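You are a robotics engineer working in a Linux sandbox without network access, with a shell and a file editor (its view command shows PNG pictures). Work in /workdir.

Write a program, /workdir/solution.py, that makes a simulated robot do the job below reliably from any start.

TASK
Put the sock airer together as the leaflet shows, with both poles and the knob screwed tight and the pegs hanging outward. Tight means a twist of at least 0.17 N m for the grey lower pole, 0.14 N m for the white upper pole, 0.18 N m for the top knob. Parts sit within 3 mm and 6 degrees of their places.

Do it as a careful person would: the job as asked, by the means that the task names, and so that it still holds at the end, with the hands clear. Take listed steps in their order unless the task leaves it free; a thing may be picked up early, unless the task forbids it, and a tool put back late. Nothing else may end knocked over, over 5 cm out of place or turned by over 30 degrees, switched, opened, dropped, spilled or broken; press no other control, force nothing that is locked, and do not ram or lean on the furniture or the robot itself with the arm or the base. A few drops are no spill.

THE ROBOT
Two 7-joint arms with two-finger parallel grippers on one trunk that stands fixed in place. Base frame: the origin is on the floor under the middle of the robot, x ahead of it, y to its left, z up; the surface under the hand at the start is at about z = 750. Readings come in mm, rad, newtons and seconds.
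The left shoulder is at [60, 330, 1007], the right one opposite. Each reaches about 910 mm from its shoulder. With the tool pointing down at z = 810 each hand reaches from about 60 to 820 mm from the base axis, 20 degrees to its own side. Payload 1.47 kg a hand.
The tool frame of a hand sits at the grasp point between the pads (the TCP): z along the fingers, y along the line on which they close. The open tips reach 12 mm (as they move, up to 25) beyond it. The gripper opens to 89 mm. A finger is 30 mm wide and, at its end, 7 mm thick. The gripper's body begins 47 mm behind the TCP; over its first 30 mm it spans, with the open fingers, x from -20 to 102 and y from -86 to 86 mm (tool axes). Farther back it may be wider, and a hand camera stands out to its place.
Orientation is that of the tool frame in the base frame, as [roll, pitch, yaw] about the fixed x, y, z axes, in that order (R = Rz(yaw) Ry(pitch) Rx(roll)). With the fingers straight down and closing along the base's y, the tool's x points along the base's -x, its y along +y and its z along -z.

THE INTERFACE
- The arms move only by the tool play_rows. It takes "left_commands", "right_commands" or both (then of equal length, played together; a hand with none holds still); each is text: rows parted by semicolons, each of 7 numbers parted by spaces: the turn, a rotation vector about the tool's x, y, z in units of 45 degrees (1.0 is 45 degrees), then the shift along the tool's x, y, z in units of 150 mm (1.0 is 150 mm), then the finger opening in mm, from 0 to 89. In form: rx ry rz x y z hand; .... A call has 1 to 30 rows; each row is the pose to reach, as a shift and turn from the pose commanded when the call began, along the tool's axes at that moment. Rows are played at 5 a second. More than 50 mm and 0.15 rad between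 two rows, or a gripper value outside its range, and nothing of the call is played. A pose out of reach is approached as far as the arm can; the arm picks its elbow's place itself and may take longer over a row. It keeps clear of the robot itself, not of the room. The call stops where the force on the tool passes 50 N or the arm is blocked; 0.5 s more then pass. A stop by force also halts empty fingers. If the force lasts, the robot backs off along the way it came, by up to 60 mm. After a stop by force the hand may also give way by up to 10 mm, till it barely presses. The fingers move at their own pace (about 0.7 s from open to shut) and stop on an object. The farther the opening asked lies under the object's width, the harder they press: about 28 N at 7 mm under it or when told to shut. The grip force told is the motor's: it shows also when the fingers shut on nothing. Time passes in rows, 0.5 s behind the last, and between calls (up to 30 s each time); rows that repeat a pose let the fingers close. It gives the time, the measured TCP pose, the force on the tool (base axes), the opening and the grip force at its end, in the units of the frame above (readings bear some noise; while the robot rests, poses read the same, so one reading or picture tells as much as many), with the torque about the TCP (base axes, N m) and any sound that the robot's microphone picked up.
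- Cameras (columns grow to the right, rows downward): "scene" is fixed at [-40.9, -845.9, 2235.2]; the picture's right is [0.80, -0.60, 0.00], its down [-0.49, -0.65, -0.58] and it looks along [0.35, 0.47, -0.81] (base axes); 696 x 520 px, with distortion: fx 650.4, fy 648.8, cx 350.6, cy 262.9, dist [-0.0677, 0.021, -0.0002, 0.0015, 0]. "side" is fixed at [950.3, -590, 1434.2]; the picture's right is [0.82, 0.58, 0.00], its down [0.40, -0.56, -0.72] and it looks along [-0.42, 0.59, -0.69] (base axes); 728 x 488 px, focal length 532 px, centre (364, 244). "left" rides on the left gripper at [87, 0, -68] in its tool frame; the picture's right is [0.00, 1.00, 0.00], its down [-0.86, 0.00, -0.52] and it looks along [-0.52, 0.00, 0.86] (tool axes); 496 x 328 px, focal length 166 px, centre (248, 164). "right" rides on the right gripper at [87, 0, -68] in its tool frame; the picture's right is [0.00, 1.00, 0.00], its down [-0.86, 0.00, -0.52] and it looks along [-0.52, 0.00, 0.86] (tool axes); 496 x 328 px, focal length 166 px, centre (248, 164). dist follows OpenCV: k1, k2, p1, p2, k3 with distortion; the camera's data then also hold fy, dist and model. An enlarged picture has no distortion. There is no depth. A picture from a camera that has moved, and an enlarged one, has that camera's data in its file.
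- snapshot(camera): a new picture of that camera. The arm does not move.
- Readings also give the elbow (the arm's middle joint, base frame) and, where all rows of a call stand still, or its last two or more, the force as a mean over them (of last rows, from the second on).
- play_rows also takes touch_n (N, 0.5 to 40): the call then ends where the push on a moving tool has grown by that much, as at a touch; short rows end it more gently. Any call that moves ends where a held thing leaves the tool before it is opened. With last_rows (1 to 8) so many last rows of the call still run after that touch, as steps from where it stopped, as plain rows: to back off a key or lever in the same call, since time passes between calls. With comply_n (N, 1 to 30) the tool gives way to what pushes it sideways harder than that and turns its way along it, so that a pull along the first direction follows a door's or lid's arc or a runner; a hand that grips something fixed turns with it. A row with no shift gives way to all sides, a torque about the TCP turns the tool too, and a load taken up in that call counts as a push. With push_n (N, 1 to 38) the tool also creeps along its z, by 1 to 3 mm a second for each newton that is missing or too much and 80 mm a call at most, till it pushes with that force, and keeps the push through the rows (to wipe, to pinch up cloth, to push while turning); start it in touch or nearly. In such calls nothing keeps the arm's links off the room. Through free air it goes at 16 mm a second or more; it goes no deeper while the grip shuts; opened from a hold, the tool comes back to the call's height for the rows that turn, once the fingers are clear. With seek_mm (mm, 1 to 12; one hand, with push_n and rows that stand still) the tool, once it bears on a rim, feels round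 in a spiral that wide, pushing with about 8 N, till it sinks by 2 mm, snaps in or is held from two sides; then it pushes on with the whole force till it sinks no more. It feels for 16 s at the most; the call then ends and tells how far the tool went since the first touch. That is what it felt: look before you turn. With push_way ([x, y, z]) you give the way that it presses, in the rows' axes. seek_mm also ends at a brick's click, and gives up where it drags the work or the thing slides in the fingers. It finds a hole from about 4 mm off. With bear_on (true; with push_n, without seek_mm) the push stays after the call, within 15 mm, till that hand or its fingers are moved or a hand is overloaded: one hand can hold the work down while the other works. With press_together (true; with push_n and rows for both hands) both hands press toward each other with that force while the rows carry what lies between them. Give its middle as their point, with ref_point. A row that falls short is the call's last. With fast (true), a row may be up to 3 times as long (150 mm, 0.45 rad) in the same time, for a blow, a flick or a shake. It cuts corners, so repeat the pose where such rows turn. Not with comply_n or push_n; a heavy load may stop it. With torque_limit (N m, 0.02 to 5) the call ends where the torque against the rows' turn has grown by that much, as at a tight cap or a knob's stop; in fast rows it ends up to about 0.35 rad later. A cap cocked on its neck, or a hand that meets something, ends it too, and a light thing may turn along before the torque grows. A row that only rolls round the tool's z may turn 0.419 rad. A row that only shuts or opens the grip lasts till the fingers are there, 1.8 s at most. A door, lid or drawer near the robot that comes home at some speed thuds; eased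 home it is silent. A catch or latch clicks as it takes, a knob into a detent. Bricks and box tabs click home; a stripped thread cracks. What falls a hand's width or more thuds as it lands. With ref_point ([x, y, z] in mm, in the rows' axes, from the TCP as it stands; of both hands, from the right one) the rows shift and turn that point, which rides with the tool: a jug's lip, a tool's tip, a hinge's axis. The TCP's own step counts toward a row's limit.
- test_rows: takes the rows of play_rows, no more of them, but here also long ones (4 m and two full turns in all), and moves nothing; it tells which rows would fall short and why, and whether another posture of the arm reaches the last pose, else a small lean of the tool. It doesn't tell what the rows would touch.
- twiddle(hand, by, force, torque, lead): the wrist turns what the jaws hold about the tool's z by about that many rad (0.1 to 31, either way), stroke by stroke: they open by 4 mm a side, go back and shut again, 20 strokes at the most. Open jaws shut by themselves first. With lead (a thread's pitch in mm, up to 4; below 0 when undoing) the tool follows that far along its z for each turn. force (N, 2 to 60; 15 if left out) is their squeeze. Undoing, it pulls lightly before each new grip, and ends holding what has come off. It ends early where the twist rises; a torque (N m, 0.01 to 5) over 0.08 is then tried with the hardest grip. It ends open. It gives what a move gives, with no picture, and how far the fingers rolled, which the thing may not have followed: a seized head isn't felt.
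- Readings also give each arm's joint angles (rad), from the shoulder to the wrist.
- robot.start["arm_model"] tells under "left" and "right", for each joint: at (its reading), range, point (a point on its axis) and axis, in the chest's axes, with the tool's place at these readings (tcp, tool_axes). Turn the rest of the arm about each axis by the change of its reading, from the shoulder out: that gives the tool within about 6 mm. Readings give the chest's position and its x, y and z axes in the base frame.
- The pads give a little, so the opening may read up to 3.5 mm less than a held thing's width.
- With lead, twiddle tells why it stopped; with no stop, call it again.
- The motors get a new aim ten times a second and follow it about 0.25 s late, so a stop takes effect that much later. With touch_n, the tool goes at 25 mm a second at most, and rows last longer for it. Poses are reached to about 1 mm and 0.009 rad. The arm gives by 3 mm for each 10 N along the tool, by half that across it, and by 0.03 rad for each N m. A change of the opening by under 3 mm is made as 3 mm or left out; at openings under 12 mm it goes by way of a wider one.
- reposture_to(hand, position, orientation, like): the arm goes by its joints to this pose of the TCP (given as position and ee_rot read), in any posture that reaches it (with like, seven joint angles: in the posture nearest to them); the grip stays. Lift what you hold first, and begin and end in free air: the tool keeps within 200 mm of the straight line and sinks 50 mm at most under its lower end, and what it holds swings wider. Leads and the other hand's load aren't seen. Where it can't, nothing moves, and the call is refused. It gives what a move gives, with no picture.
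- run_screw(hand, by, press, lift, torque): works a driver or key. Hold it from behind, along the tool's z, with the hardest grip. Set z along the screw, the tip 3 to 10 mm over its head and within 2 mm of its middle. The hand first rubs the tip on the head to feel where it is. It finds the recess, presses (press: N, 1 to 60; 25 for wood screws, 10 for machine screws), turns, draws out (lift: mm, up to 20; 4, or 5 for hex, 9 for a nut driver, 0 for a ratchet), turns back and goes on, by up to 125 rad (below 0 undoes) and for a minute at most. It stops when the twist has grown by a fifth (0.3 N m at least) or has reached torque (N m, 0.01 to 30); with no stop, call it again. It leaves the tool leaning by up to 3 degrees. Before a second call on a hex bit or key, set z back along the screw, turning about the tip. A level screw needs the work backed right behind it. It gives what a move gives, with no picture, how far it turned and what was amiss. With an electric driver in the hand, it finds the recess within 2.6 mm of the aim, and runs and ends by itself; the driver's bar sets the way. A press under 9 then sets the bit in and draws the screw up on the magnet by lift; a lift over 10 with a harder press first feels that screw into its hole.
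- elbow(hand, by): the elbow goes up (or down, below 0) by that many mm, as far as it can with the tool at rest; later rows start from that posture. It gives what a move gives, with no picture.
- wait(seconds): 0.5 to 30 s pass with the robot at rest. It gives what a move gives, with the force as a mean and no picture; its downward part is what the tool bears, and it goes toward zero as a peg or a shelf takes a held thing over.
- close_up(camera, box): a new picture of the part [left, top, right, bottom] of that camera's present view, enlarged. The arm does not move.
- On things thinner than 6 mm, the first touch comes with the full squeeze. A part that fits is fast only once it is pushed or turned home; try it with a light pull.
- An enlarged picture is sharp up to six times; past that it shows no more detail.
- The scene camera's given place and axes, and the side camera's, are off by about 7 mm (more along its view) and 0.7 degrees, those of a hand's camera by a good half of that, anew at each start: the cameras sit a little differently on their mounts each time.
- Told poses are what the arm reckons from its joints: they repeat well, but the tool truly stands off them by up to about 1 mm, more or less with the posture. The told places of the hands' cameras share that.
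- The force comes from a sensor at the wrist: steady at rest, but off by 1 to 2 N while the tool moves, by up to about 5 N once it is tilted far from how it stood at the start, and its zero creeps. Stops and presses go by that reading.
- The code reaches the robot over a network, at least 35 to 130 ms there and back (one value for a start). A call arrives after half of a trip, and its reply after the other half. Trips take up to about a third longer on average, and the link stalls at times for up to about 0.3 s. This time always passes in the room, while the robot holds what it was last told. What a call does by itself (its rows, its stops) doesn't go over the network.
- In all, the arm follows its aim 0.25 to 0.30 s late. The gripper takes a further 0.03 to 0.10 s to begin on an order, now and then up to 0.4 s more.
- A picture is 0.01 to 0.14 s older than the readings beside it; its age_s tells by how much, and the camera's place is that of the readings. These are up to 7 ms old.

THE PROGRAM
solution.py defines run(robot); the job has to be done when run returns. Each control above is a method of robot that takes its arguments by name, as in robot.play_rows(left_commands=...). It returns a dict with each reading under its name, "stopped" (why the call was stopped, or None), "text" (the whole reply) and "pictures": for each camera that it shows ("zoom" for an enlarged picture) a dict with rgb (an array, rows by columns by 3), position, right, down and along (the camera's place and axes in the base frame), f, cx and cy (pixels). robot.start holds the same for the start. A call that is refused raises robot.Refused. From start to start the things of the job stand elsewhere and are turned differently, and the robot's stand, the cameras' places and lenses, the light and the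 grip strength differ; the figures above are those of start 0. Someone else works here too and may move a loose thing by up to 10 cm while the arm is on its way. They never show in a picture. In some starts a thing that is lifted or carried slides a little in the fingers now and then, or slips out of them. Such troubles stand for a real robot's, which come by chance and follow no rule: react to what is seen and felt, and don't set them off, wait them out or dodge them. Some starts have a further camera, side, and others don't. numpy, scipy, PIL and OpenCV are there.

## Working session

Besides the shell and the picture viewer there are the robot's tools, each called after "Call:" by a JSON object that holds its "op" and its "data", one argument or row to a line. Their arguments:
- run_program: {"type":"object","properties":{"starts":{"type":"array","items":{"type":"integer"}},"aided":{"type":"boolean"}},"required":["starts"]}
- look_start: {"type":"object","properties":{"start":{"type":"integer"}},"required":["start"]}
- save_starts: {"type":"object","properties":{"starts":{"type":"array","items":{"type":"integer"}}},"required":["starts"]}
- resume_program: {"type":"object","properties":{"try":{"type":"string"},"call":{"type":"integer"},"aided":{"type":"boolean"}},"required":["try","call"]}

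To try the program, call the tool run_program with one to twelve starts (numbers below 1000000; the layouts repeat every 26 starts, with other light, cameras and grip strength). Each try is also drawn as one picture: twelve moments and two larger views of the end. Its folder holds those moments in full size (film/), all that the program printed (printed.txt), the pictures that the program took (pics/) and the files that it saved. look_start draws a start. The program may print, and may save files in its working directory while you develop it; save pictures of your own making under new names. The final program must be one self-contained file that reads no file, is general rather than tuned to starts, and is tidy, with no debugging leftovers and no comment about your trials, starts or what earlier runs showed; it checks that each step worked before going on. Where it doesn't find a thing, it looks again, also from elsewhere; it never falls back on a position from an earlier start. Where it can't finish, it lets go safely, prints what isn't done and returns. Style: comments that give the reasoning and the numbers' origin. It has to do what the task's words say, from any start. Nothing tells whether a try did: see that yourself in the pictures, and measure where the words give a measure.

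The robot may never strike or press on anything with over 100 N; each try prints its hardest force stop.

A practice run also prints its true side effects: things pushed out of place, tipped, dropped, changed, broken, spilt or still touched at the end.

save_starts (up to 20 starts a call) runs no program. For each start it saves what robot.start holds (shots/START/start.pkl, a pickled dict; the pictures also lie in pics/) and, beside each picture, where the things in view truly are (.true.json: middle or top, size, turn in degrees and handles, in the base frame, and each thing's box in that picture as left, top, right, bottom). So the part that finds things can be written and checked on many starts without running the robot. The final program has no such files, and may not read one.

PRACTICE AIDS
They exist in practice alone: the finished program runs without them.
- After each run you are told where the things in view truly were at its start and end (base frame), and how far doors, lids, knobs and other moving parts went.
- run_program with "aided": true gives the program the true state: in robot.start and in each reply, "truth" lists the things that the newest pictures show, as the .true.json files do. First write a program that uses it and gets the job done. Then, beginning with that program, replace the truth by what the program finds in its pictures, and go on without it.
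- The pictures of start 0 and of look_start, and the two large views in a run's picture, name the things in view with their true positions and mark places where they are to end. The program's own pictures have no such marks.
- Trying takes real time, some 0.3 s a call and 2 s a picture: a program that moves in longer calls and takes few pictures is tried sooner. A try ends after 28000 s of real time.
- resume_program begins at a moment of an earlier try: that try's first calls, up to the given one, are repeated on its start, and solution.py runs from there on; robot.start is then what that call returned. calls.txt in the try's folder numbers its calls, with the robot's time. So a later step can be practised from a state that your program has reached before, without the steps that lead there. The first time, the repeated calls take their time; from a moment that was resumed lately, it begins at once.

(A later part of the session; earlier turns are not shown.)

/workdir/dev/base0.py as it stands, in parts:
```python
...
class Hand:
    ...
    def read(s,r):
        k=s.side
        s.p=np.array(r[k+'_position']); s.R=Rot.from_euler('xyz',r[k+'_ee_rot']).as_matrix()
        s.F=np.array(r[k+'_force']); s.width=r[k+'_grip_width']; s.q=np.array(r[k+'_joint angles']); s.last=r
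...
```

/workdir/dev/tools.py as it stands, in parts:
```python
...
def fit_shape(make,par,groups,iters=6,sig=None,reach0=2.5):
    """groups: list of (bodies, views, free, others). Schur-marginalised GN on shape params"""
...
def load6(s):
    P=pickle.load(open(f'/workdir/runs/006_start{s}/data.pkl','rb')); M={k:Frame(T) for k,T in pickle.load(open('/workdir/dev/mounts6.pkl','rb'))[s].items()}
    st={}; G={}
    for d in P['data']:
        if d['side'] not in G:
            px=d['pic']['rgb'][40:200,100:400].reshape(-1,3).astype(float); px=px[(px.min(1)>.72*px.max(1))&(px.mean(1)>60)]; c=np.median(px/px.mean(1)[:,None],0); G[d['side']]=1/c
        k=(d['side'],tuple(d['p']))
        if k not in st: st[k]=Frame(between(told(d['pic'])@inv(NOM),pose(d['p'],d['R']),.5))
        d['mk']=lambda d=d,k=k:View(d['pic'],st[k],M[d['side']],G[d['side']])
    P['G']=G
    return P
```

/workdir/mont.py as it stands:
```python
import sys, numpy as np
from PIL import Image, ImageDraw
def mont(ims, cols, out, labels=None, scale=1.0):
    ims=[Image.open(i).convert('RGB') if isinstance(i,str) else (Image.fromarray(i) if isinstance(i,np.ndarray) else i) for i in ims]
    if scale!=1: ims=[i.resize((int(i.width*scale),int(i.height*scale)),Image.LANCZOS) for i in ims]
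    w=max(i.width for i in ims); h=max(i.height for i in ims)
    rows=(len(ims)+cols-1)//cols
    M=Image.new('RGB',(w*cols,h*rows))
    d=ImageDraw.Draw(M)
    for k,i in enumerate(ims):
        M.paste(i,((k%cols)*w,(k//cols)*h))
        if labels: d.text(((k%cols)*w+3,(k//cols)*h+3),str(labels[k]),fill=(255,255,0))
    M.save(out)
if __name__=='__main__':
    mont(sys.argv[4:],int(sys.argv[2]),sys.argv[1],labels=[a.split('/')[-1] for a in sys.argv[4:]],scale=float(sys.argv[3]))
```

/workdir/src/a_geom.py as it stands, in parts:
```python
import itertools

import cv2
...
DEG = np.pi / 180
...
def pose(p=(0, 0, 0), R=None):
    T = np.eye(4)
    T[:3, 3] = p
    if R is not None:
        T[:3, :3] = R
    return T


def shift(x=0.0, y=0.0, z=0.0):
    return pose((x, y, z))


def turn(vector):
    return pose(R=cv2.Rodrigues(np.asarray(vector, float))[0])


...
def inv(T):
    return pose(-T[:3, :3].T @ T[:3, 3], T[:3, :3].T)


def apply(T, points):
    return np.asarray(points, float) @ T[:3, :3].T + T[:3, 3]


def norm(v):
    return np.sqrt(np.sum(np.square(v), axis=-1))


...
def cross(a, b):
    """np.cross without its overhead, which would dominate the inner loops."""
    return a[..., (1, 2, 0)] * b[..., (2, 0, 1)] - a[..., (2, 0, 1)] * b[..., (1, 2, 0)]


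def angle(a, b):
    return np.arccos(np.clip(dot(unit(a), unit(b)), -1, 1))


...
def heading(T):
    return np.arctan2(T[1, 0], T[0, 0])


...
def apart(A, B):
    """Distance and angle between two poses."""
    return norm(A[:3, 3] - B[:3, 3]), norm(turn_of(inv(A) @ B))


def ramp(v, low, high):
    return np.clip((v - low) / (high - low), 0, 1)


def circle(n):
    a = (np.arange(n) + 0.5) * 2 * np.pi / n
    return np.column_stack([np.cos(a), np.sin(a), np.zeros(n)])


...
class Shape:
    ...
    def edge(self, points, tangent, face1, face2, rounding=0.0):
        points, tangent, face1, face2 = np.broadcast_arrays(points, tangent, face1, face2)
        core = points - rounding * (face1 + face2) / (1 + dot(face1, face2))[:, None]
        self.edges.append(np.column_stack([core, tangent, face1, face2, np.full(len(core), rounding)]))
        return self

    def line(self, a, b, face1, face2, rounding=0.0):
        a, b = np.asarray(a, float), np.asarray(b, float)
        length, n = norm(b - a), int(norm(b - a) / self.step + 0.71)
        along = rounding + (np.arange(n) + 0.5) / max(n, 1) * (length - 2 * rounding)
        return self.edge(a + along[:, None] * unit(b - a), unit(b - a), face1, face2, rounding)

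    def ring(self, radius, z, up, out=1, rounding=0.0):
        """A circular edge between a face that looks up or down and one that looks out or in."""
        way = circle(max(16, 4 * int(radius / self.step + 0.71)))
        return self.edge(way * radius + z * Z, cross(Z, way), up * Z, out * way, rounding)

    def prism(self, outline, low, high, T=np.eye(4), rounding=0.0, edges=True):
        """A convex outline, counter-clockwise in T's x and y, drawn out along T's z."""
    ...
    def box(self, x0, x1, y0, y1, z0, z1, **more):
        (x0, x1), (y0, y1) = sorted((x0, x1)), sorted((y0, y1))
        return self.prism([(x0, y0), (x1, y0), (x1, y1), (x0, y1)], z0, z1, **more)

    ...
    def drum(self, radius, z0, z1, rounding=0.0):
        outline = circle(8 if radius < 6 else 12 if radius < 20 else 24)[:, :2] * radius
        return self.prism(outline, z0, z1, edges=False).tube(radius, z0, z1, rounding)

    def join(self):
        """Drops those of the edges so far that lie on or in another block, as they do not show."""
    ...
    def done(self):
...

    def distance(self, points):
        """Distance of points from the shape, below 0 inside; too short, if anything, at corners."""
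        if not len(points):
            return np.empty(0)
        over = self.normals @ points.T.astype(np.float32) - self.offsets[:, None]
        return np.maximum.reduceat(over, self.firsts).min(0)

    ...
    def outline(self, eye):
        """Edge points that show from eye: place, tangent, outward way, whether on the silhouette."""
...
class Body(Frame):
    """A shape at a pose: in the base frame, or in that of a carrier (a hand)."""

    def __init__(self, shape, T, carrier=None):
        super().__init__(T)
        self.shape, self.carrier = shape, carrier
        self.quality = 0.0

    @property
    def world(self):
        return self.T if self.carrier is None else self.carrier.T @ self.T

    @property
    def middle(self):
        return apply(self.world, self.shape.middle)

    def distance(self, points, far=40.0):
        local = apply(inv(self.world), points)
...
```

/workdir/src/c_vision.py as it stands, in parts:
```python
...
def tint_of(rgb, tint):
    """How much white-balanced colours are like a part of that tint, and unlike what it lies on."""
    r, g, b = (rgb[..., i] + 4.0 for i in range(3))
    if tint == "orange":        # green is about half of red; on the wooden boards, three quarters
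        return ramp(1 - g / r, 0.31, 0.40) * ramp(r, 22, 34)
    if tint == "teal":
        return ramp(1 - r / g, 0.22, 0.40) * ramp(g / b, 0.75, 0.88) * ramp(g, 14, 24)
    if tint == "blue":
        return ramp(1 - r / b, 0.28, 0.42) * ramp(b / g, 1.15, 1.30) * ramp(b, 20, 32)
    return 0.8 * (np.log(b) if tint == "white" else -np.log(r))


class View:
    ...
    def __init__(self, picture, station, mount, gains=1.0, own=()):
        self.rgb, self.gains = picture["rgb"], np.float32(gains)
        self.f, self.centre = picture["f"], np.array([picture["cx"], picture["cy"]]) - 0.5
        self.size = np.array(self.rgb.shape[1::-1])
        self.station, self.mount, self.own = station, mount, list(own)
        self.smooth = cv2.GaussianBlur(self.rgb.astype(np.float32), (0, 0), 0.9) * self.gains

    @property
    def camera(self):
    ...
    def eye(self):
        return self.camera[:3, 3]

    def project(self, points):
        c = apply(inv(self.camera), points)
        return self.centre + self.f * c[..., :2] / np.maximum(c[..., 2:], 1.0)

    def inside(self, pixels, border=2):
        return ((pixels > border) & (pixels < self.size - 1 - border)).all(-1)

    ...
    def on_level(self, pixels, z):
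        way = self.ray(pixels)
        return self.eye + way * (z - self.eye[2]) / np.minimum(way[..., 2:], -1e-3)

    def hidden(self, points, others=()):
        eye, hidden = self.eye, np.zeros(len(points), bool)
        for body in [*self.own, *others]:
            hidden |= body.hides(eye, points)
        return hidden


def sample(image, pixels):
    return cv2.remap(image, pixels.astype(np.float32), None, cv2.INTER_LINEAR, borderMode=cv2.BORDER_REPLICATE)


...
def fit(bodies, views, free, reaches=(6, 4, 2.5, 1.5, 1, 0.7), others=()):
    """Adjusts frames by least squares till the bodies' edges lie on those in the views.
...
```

View /workdir/pics/a.png

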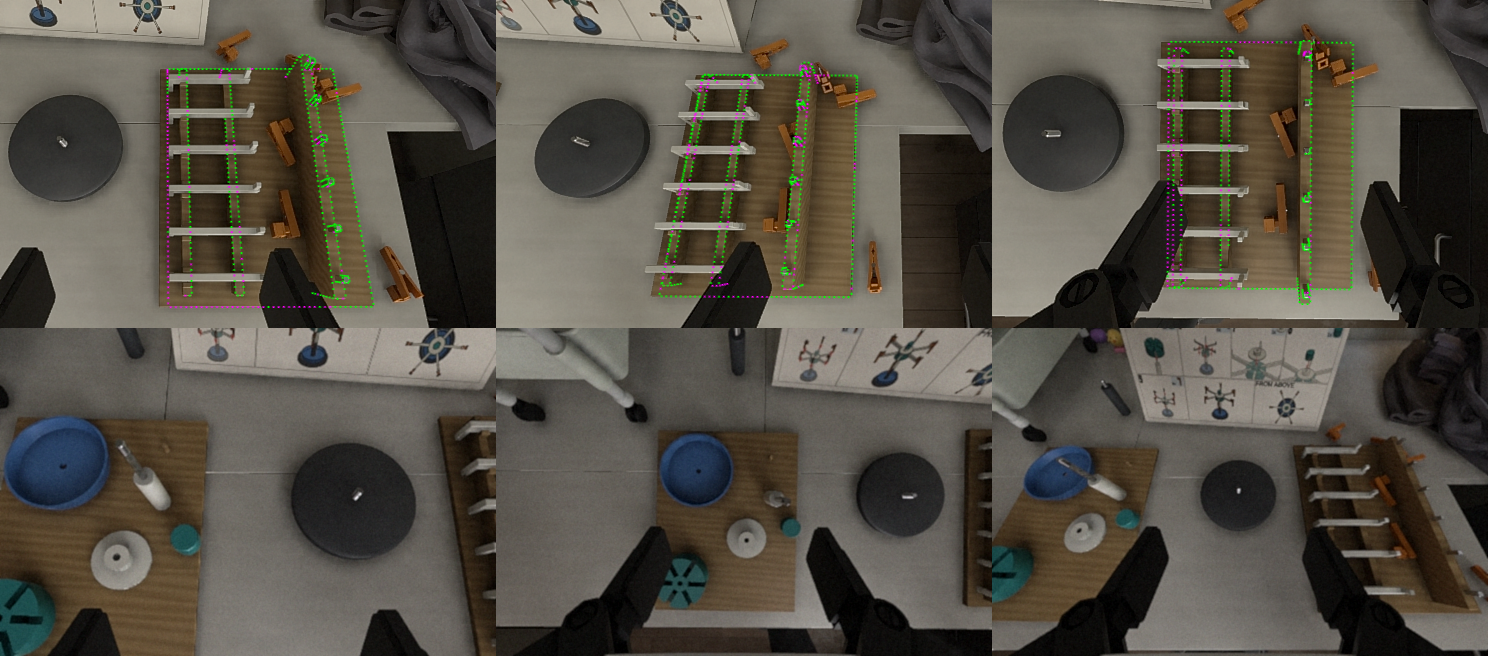

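```bash
cd /workdir; python3 - <<'EOF'
s=open('src/a_geom.py').read()
s=s.replace("import itertools\n","import functools\nimport itertools\n")
s=s.replace('''    def distance(self, points):
        """Distance of points from the shape''','''    @functools.cached_property
    def wire(self):
        """Points along all the blocks' edges: where convex blocks meet, an edge of one is in the other."""
        points = []
        for corners, _, _ in self.blocks:
            under, over = np.split(corners, 2)
            for a, b in (*zip(under, over), *zip(under, np.roll(under, 1, 0)), *zip(over, np.roll(over, 1, 0))):
                points.append(np.linspace(a, b, int(norm(b - a) / (2 * self.step)) + 2))
        return np.unique(np.vstack(points).round(2), axis=0)

    def distance(self, points):
        """Distance of points from the shape''')
open('src/a_geom.py','w').write(s)
EOF
cat > src/b_shapes.py <<'EOF'
# ----------------------------------------------------------------------------------------
# The things. Their sizes were measured on enlarged pictures; a part's z is up as it is fitted.
# ----------------------------------------------------------------------------------------
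TABLE_Z = 750.0
BOARD_THICK = 8.0
ACROSS = pose(R=np.column_stack([Y, Z, X]))     # for outlines drawn in y and z
SIXTHS = [turn(Z * k * 60 * DEG) for k in range(6)]


def with_stud(shape, z0, z1):
    """An M8 stud with a chamfered end."""
    shape.prism(circle(8)[:, :2] * 4.1, z0, z1 - 1, edges=False).ring(2.95, z1, 1)
    shape.tubes.append((4.09, z0 + 1, z1 - 2))
    return shape.done()


def make_foot():
    s = Shape("foot", "dark", 3).prism(circle(24)[:, :2] * 74, 0, 13.5, edges=False)
    return with_stud(s.ring(74.85, 0, -1, 1, 2.9).ring(74.85, 13.6, 1, 1, 1.8), 14, 34)


def make_dish():
    s = Shape("dish", "blue", 3).prism(circle(24)[:, :2] * 56, 0, 3, edges=False)
    for k in range(18):
        s.prism([(54, 0), (55.5, 0), (59.8, 18), (58, 18)], -10, 10, turn(Z * k * 20 * DEG) @ ACROSS, edges=False)
    return s.ring(56.5, 0, -1).ring(61.05, 18, 1).ring(57.9, 18, 1, -1).ring(4.35, 3.5, 1, -1).done()


def make_hub():
    s = Shape("hub", "teal").prism(circle(24)[:, :2] * 40, 0, 28, edges=False).ring(40, 0, -1).ring(4.4, 28, 1, -1)
    s.tubes.append((40, 0, 16))
    a = np.linspace(9, 51, 12) * DEG
    for T in SIXTHS:
        out, side, way = T[:3, 0], T[:3, 1], apply(T, np.column_stack([np.cos(a), np.sin(a), 0 * a]))
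        s.edge(way * 40 + 28 * Z, cross(Z, way), Z, way).line(*apply(T, [(12.1, -4, 28), (12.1, 4, 28)]), Z, out)
        for k in (-1, 1):
            s.line(*apply(T, [(13, 4.3 * k, 28), (39, 4.3 * k, 28)]), Z, -k * side)
    return s.done()


def make_arm():
    """x runs outward from the hook's middle; z is 0 on the bar's underside."""
    s = Shape("arm", "white").box(-2.9, 103.9, -4, 4, 0, 9.8, rounding=0.6)
    return s.box(-2.9, 3, -4, 4, -18, 0, rounding=0.6).box(95.1, 100.9, -2.9, 2.9, 9.8, 24.8, rounding=0.6).join()


def make_peg():
    """The origin is in the square socket's lower mouth; the clip is on the +x side."""
    s = Shape("peg", "orange", 1.5).box(-6.5, 6.5, -6.5, 6.5, 0, 15.9, rounding=0.6)
    s.box(6.5, 13, -3.8, 3.8, 5.5, 11.9, rounding=0.6)
    jaw = [(2.7, -41.3), (4.2, -39.3), (4.95, -15)]
    s.prism(jaw + [(-y, z) for y, z in jaw[::-1]], 12, 21.9, ACROSS, 0.4)
    for k in (1, -1):
        s.prism([(0.3 * k, -15), (4.95 * k, -15), (8.4 * k, 17.85), (5.85 * k, 17.85)][::k], 12, 21.9, ACROSS, 0.4)
    s.join()
    for (z, up), (u, v) in itertools.product(((0, -Z), (15.9, Z)), ((X, Y), (Y, X), (-X, Y), (-Y, X))):
        s.line(3.55 * u - 3 * v + z * Z, 3.55 * u + 3 * v + z * Z, up, -u)
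    return s.done()


def make_rack():
    """The origin is under the middle of the six arms, which lie 50 mm apart and point along -y."""
    s = Shape("rack", "wood", 4).box(-160, 160, -184, 66, 0, 8).box(-145, 145, -125, -113, 8, 54.5)
    s.box(-145, 145, 28.5, 38.5, 8, 28).box(-145, 145, -29, -19, 8, 28)
    for x in range(-125, 126, 50):
        s.box(x - 3, x + 3, -122, -116, 54.5, 69, edges=False)
        for k in (-1, 1):
            s.box(x + 5 * k, x + 11 * k, 28.5, 38.5, 28, 34, edges=False)
    return s.join()


def tip_of(opening):
    """How far the fingertips reach beyond the TCP: they swing on 55 mm links, 12 mm open, 25 at most."""
    return np.sqrt(55.0 ** 2 - (opening / 2 - 9) ** 2) - 29.9


@functools.cache
def gripper(opening):
    """The hand in the tool frame. Its only edges are the fingertips' crisp outlines."""
    s, y, z = Shape("hand", "dark", 2.5), opening / 2, tip_of(opening)
    for k in (1, -1):
        s.box(-16, 16, k * y, k * (y + 6.5), z - 38, z, edges=False)
        s.box(-10, 10, k * (y + 6), k * (y + 13), z - 38, z - 7, edges=False)
        links = [(y + 2, z - 37), (13, -72), (46, -90), (y + 50 - opening ** 2 / 900, z - 61 - opening / 5.5),
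                 (y + 19, z - 39)]
        s.prism([(k * a, b) for a, b in links][::k], -15, 15, ACROSS, edges=False)
        s.line((-11, k * (y + 0.12), z - 1.25), (11, k * (y + 0.12), z - 1.25), Z, -k * Y)
        s.line((-14.6, k * (y + 0.12), z - 30), (-14.6, k * (y + 0.12), z - 5), -X, -k * Y)
    sideways = pose(R=np.column_stack([X, Z, -Y]))
    s.prism([(24, -47), (-24, -47), (-39, -150), (39, -150)], -51, 51, sideways, edges=False)
    s.prism([(90, -50), (70, -62), (30, -115), (36, -130), (98, -90), (110, -72)], -16, 16, sideways, edges=False)
    return s.box(-60, -30, -19, 19, -140, -83, edges=False).done()


FOOT, DISH, HUB, ARM, PEG, RACK = make_foot(), make_dish(), make_hub(), make_arm(), make_peg(), make_rack()
LOWER = with_stud(Shape("grey pole", "dark").drum(12.5, 0, 70), 70, 83)
UPPER = with_stud(Shape("white pole", "white").drum(12.5, 0, 64), 64, 124)
DISC = Shape("lock disc", "white").drum(34, 0, 4).drum(14, 4, 16).join().ring(4.4, 16, 1, -1).done()
KNOB = Shape("knob", "teal").drum(16, 0, 22).done()
BOARD = Shape("board", "wood", 5).box(-160, 160, -125, 125, 0, BOARD_THICK).done()


EOF
python3 - <<'EOF'
s=open('/workdir/src/c_vision.py').read()
s=s.replace('''    return 0.8 * (np.log(b)''','''    if tint == "wood":
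        return ramp(1 - b / r, 0.15, 0.35)
    return 0.8 * (np.log(b)''')
s=s.replace('''    @property
    def camera(self):''','''        self.tint = functools.cache(lambda tint: tint_of(self.smooth, tint).astype(np.float32))

    @property
    def camera(self):''').replace("* self.gains\n\n        self.tint","* self.gains\n        self.tint")
s+='''def sweep(shape, lies, views, low, high, others=(), step=3.0, most=5):
    """Likely poses of a shape: slides it, in each of the lies, over the area from low to high (x, y),
    and ranks the places by how much the tint falls across its silhouette."""
    grid = np.stack(np.meshgrid(*[np.arange(-8, 9) * step] * 2, [0.0]), -1).reshape(-1, 1, 3)
    places, found = [np.arange(a + 8 * step, b + 8 * step, 17 * step) for a, b in zip(low, high)], []
    for x, y in itertools.product(*places):
        near = grid + (x, y, TABLE_Z + 15)
        if shape.tint in ("teal", "blue") and max(sample(v.tint(shape.tint), v.project(near)).max() for v in views) < 0.5:
            continue
        for lie in lies:
            T, total, count = shift(x, y) @ lie, 0.0, 0.0
            for view in views:
                points, _, outs, outer, shown = shape.outline(apply(inv(T), view.eye))
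                some = np.flatnonzero(outer & shown)
                some = some[np.linspace(0, len(some) - 1, 36).astype(int)]
                inner, beyond = (view.project(grid + apply(T, points[some] + k * step * outs[some])) for k in (-1, 1))
                tint, clear = view.tint(shape.tint), view.clear(tuple(others))
                valid = sample(clear, beyond) * sample(clear, inner) * view.inside(beyond)
                total += (ramp(sample(tint, inner) - sample(tint, beyond), 0.02, 0.2) * valid).mean(1)
                count += valid.mean(1)
            score = total / (count + 0.3)
            found.append((score.max(), pose(grid[score.argmax(), 0]) @ T))
    found.sort(key=lambda f: -f[0])
    return found[:most]


'''
s=s.replace('''    def hidden(self, points, others=()):''','''    def cover(self, bodies, grow=0):
        """A mask of the pixels that the bodies take up."""
        mask = np.zeros(self.rgb.shape[:2], np.uint8)
        for body in bodies:
            for corners, _, _ in body.shape.blocks:
                points = apply(body.world, corners)
                if apply(inv(self.camera), points)[:, 2].min() > 5:
                    cv2.fillConvexPoly(mask, cv2.convexHull(np.int32(self.project(points) * 4)), 1, shift=2)
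        return cv2.dilate(mask, np.ones((2 * grow + 1,) * 2, np.uint8)).astype(np.float32)

    def hidden(self, points, others=()):''').replace('''astype(np.float32))

    @property
    def camera''','''astype(np.float32))
        self.clear = functools.cache(lambda others: 1 - self.cover([*self.own, *others], 1))

    @property
    def camera''')
open('/workdir/src/c_vision.py','w').write(s)
s=open('/workdir/src/b_shapes.py').read()
s=s.replace('''def gripper(opening):
    """The hand in the tool frame. Its only edges are the fingertips' crisp outlines."""''','''def gripper(opening, whole=True):
    """The hand in the tool frame, or its fingers alone."""''')
s=s.replace('''        s.line((-11, k * (y + 0.12), z - 1.25), (11, k * (y + 0.12), z - 1.25), Z, -k * Y)
        s.line((-14.6, k * (y + 0.12), z - 30), (-14.6, k * (y + 0.12), z - 5), -X, -k * Y)
''','''    if not whole:
        return s.done()
''').replace('''FOOT, DISH, HUB,''','''def fingertips(opening):
    """The straight parts of the fingertips' outline, as the hand's own camera sees them."""
    s, y, z = Shape("fingertips", "dark", 1.5), opening / 2 + 0.12, tip_of(opening)
    for k in (1, -1):
        s.box(-10, 10, k * (y + 1), k * (y + 3), z - 30, z - 8, edges=False)
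        s.line((-11, k * y, z - 1.25), (11, k * y, z - 1.25), Z, -k * Y)
        s.line((-14.6, k * y, z - 30), (-14.6, k * y, z - 5), -X, -k * Y)
        s.line((16, k * (y + 5.94), z - 13), (16, k * (y + 5.94), z - 5), X, k * Y)
        s.edge([(14.9, k * (y + a), z - 1.15) for a in np.linspace(2.7, 5.1, 6)], Y, X, Z)
    return s.done()


FOOT, DISH, HUB,''')
open('/workdir/src/b_shapes.py','w').write(s)
s=open('/workdir/dev/tools.py').read()
s=s.replace("G[d['side']])\n    P['G']","G[d['side']],[Body(gripper(round(d['w']),False),np.eye(4),st[k])])\n    P['G']")
s+='''
import inspect
defs=lambda f:{k:float(v.default) for k,v in inspect.signature(f).parameters.items() if k!='arg'}
'''
open('/workdir/dev/tools.py','w').write(s)
EOF
cat > /tmp/det.py <<'EOF'
exec(open('/workdir/dev/tools.py').read())
G={}
for s in (0,1,3,4,5,10,11):
    P=load6(s); V=[d['mk']() for d in P['data'] if d['side']=='left' and d['tag'][0]=='over']; V2=[d['mk']() for d in P['data'] if d['side']=='left' and d['tag'][0] in('over2','part','foot','leaflet','hand')]
    out=[]
    for sh,z,st in ((FOOT,0,4),(LOWER,4,3),(UPPER,6,3),(KNOB,6,3),(DISC,6,3),(HUB,6,3),(DISH,6,4),(BOARD,0,8)):
        t=time.time(); c=sweep(sh,[shift(z=750+z)],V,(340,-200),(900,520),step=st)
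        b=Body(sh,c[0][1]); fit([b],V+V2,{b:(.1,5)},reaches=(6,4,3,2,1,1) if sh is not BOARD else (15,12,10,8,6,4,2))
        nx=[x[0] for x in c if apart(x[1],c[0][1])[0]>20]+[0]
        out.append('%s %.2f/%.2f q%.2f %s %.0f %.1fs'%(sh.name,c[0][0],nx[0],b.quality,b.T[:3,3].round(),angle(b.T[:3,2],Z)/DEG,time.time()-t))
        b.arg=0; G.setdefault(sh.name,[]).append(([b],V+V2,{b:(.03,.03,1,3,3,3)},[]))
    # trolley wheel
    v=V[2]; g=v.smooth.max(2); m=cv2.morphologyEx(((g<25)*v.clear(())).astype('uint8'),cv2.MORPH_OPEN,np.ones((5,5))); n,l,stt,cen=cv2.connectedComponentsWithStats(m)
    w=apply(inv(b.T),v.on_level(cen[1:],775)); w=w[(w[:,0]>100)&(w[:,1]>130)&(w[:,1]<500)&(w[:,0]<500)]
    print(s,*out[1:5],out[-1],'yaw %.1f'%(heading(b.T)/DEG),w[:,:2].round().tolist(),sep=' | ')
def pole(arg,r=12.5,h=70,top=83,rho=.5): return with_stud(Shape('p','dark').drum(r,0,h,rho),h,top)
def pole2(arg,r=12.5,h=64,top=124,rho=.5): return with_stud(Shape('p','white').drum(r,0,h,rho),h,top)
def knob(arg,r=16,h=22): return Shape('p','teal').drum(r,0,h).done()
for n,mk in (('grey pole',pole),('white pole',pole2),('knob',knob)):
    fit_shape(mk,defs(mk),G[n],iters=9,reach0=8,sig=dict(h=6,top=6,rho=.3)); print([round(g[0][0].T[2,3],1) for g in G[n]])
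EOF
python3 /tmp/det.py | sed 's/np.float64//g'
```

```text
0 | grey pole 0.89/0.63 q0.89 [770. 335. 750.] 1 0.8s | white pole 0.68/0.56 q0.59 [619. 227. 757.] 2 0.9s | knob 0.83/0.46 q0.78 [528. 430. 757.] 4 0.1s | lock disc 0.71/0.58 q0.62 [408. 238. 759.] 6 0.9s | board 0.75/0.46 q0.91 [575. 305. 749.] 0 0.3s | yaw -0.1 | [[173.0, 350.0], [172.0, 171.0]]
1 | grey pole 0.88/0.61 q0.79 [734. 168. 759.] 0 0.8s | white pole 0.66/0.50 q0.56 [619. 178. 756.] 1 0.9s | knob 0.77/0.39 q0.68 [546. 373. 755.] 2 0.1s | lock disc 0.90/0.54 q0.84 [479. 185. 759.] 1 0.9s | board 0.69/0.43 q0.74 [575. 255. 749.] 0 0.3s | yaw 0.2 | [[173.0, 349.0], [173.0, 172.0]]
3 | grey pole 0.86/0.60 q0.83 [718. 112. 757.] 1 0.8s | white pole 0.75/0.53 q0.57 [619. 129. 757.] 1 0.9s | knob 0.80/0.47 q0.74 [460. 133. 754.] 6 0.1s | lock disc 0.88/0.50 q0.89 [458. 226. 758.] 0 0.9s | board 0.69/0.44 q0.84 [576. 206. 749.] 0 0.3s | yaw -0.1 | [[173.0, 350.0], [172.0, 170.0]]
4 | grey pole 0.81/0.65 q0.94 [842. 209. 750.] 1 0.8s | white pole 0.77/0.46 q0.51 [607. 152. 755.] 1 0.9s | knob 0.87/0.44 q0.69 [559. 116. 756.] 3 0.2s | lock disc 0.91/0.46 q0.91 [537. 191. 758.] 0 0.9s | board 0.73/0.52 q0.87 [565. 228. 749.] 0 0.3s | yaw -0.7 | [[180.0, 330.0], [180.0, 150.0]]
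5 | grey pole 0.89/0.56 q0.87 [761. 131. 749.] 1 0.9s | white pole 0.65/0.48 q0.63 [621. 128. 756.] 1 0.9s | knob 0.74/0.45 q0.67 [553. 161. 756.] 4 0.2s | lock disc 0.77/0.52 q0.85 [432. 103. 758.] 0 0.9s | board 0.57/0.42 q0.76 [574. 205. 748.] 0 0.3s | yaw -0.0 | [[173.0, 348.0], [173.0, 170.0]]
10 | grey pole 0.87/0.54 q0.89 [757. 321. 749.] 0 0.9s | white pole 0.72/0.54 q0.59 [554. 192. 756.] 1 0.9s | knob 0.49/0.42 q0.37 [495. 328. 757.] 2 0.2s | lock disc 0.71/0.54 q0.68 [385. 150. 757.] 1 0.9s | board 0.64/0.45 q0.81 [507. 268. 748.] 0 0.3s | yaw 1.4 | [[202.0, 332.0], [197.0, 151.0]]
11 | grey pole 0.86/0.60 q0.90 [754. 222. 749.] 1 0.8s | white pole 0.62/0.53 q0.54 [619. 178. 756.] 1 0.9s | knob 0.79/0.55 q0.71 [580. 154. 755.] 5 0.2s | lock disc 0.86/0.59 q0.87 [469. 149. 757.] 0 0.9s | board 0.62/0.36 q0.70 [574. 256. 748.] 0 0.3s | yaw 0.1 | [[173.0, 348.0], [172.0, 170.0]]
med res 0.277 r=11.84(0.02), h=69.31(0.32), top=82.87(0.22), rho=0.28(0.23)
[(750.2), (758.2), (757.8), (749.6), (749.4), (748.6), (748.3)]
med res 0.306 r=11.06(0.02), h=63.10(0.28), top=121.78(0.21), rho=0.42(0.19)
[(759.4), (759.2), (759.4), (759.3), (758.6), (758.1), (758.2)]
med res 0.328 r=15.28(0.03), h=19.96(0.17)
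[(758.0), (758.0), (757.4), (757.8), (757.5), (760.5), (757.4)]
```

```bash
cd /workdir && ls -la . src dev && ls -d runs/*
```

```text
.:
total 48
drwxr-xr-x  8 agent agent 4096 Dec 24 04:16 .
drwxr-xr-x 22 root  root  4096 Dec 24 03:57 ..
drwxr-xr-x  2 agent agent 4096 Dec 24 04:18 dev
-rw-r--r--  1 agent agent  829 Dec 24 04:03 mont.py
drwxr-xr-x  2 agent agent 4096 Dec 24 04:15 pics
drwxr-xr-x 21 agent agent 4096 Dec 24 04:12 runs
drwxr-xr-x 15 agent agent 4096 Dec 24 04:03 shots
-rw-r--r--  1 agent agent 7384 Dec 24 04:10 solution.py
drwxr-xr-x  2 agent agent 4096 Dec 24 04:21 src
drwxr-xr-x  3 agent agent 4096 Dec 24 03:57 start0

dev:
total 32
drwxr-xr-x 2 agent agent 4096 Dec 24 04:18 .
drwxr-xr-x 8 agent agent 4096 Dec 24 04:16 ..
-rw-r--r-- 1 agent agent 2543 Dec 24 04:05 base0.py
-rw-r--r-- 1 agent agent 2146 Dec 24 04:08 kin0.py
-rw-r--r-- 1 agent agent 2443 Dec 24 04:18 mounts6.pkl
-rw-r--r-- 1 agent agent 2695 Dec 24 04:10 t.py
-rw-r--r-- 1 agent agent 5125 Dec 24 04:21 tools.py

src:
total 40
drwxr-xr-x 2 agent agent  4096 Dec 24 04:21 .
drwxr-xr-x 8 agent agent  4096 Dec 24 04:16 ..
-rw-r--r-- 1 agent agent 11335 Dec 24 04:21 a_geom.py
-rw-r--r-- 1 agent agent  5579 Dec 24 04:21 b_shapes.py
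-rw-r--r-- 1 agent agent  9751 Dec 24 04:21 c_vision.py
runs/001_start0
runs/003_start4
runs/004_start2
runs/005_start0
runs/005_start1
runs/005_start3
runs/005_start4
runs/006_start0
runs/006_start1
runs/006_start10
runs/006_start11
runs/006_start2
runs/006_start3
runs/006_start4
runs/006_start5
runs/006_start6
runs/006_start7
runs/006_start8
runs/006_start9
```

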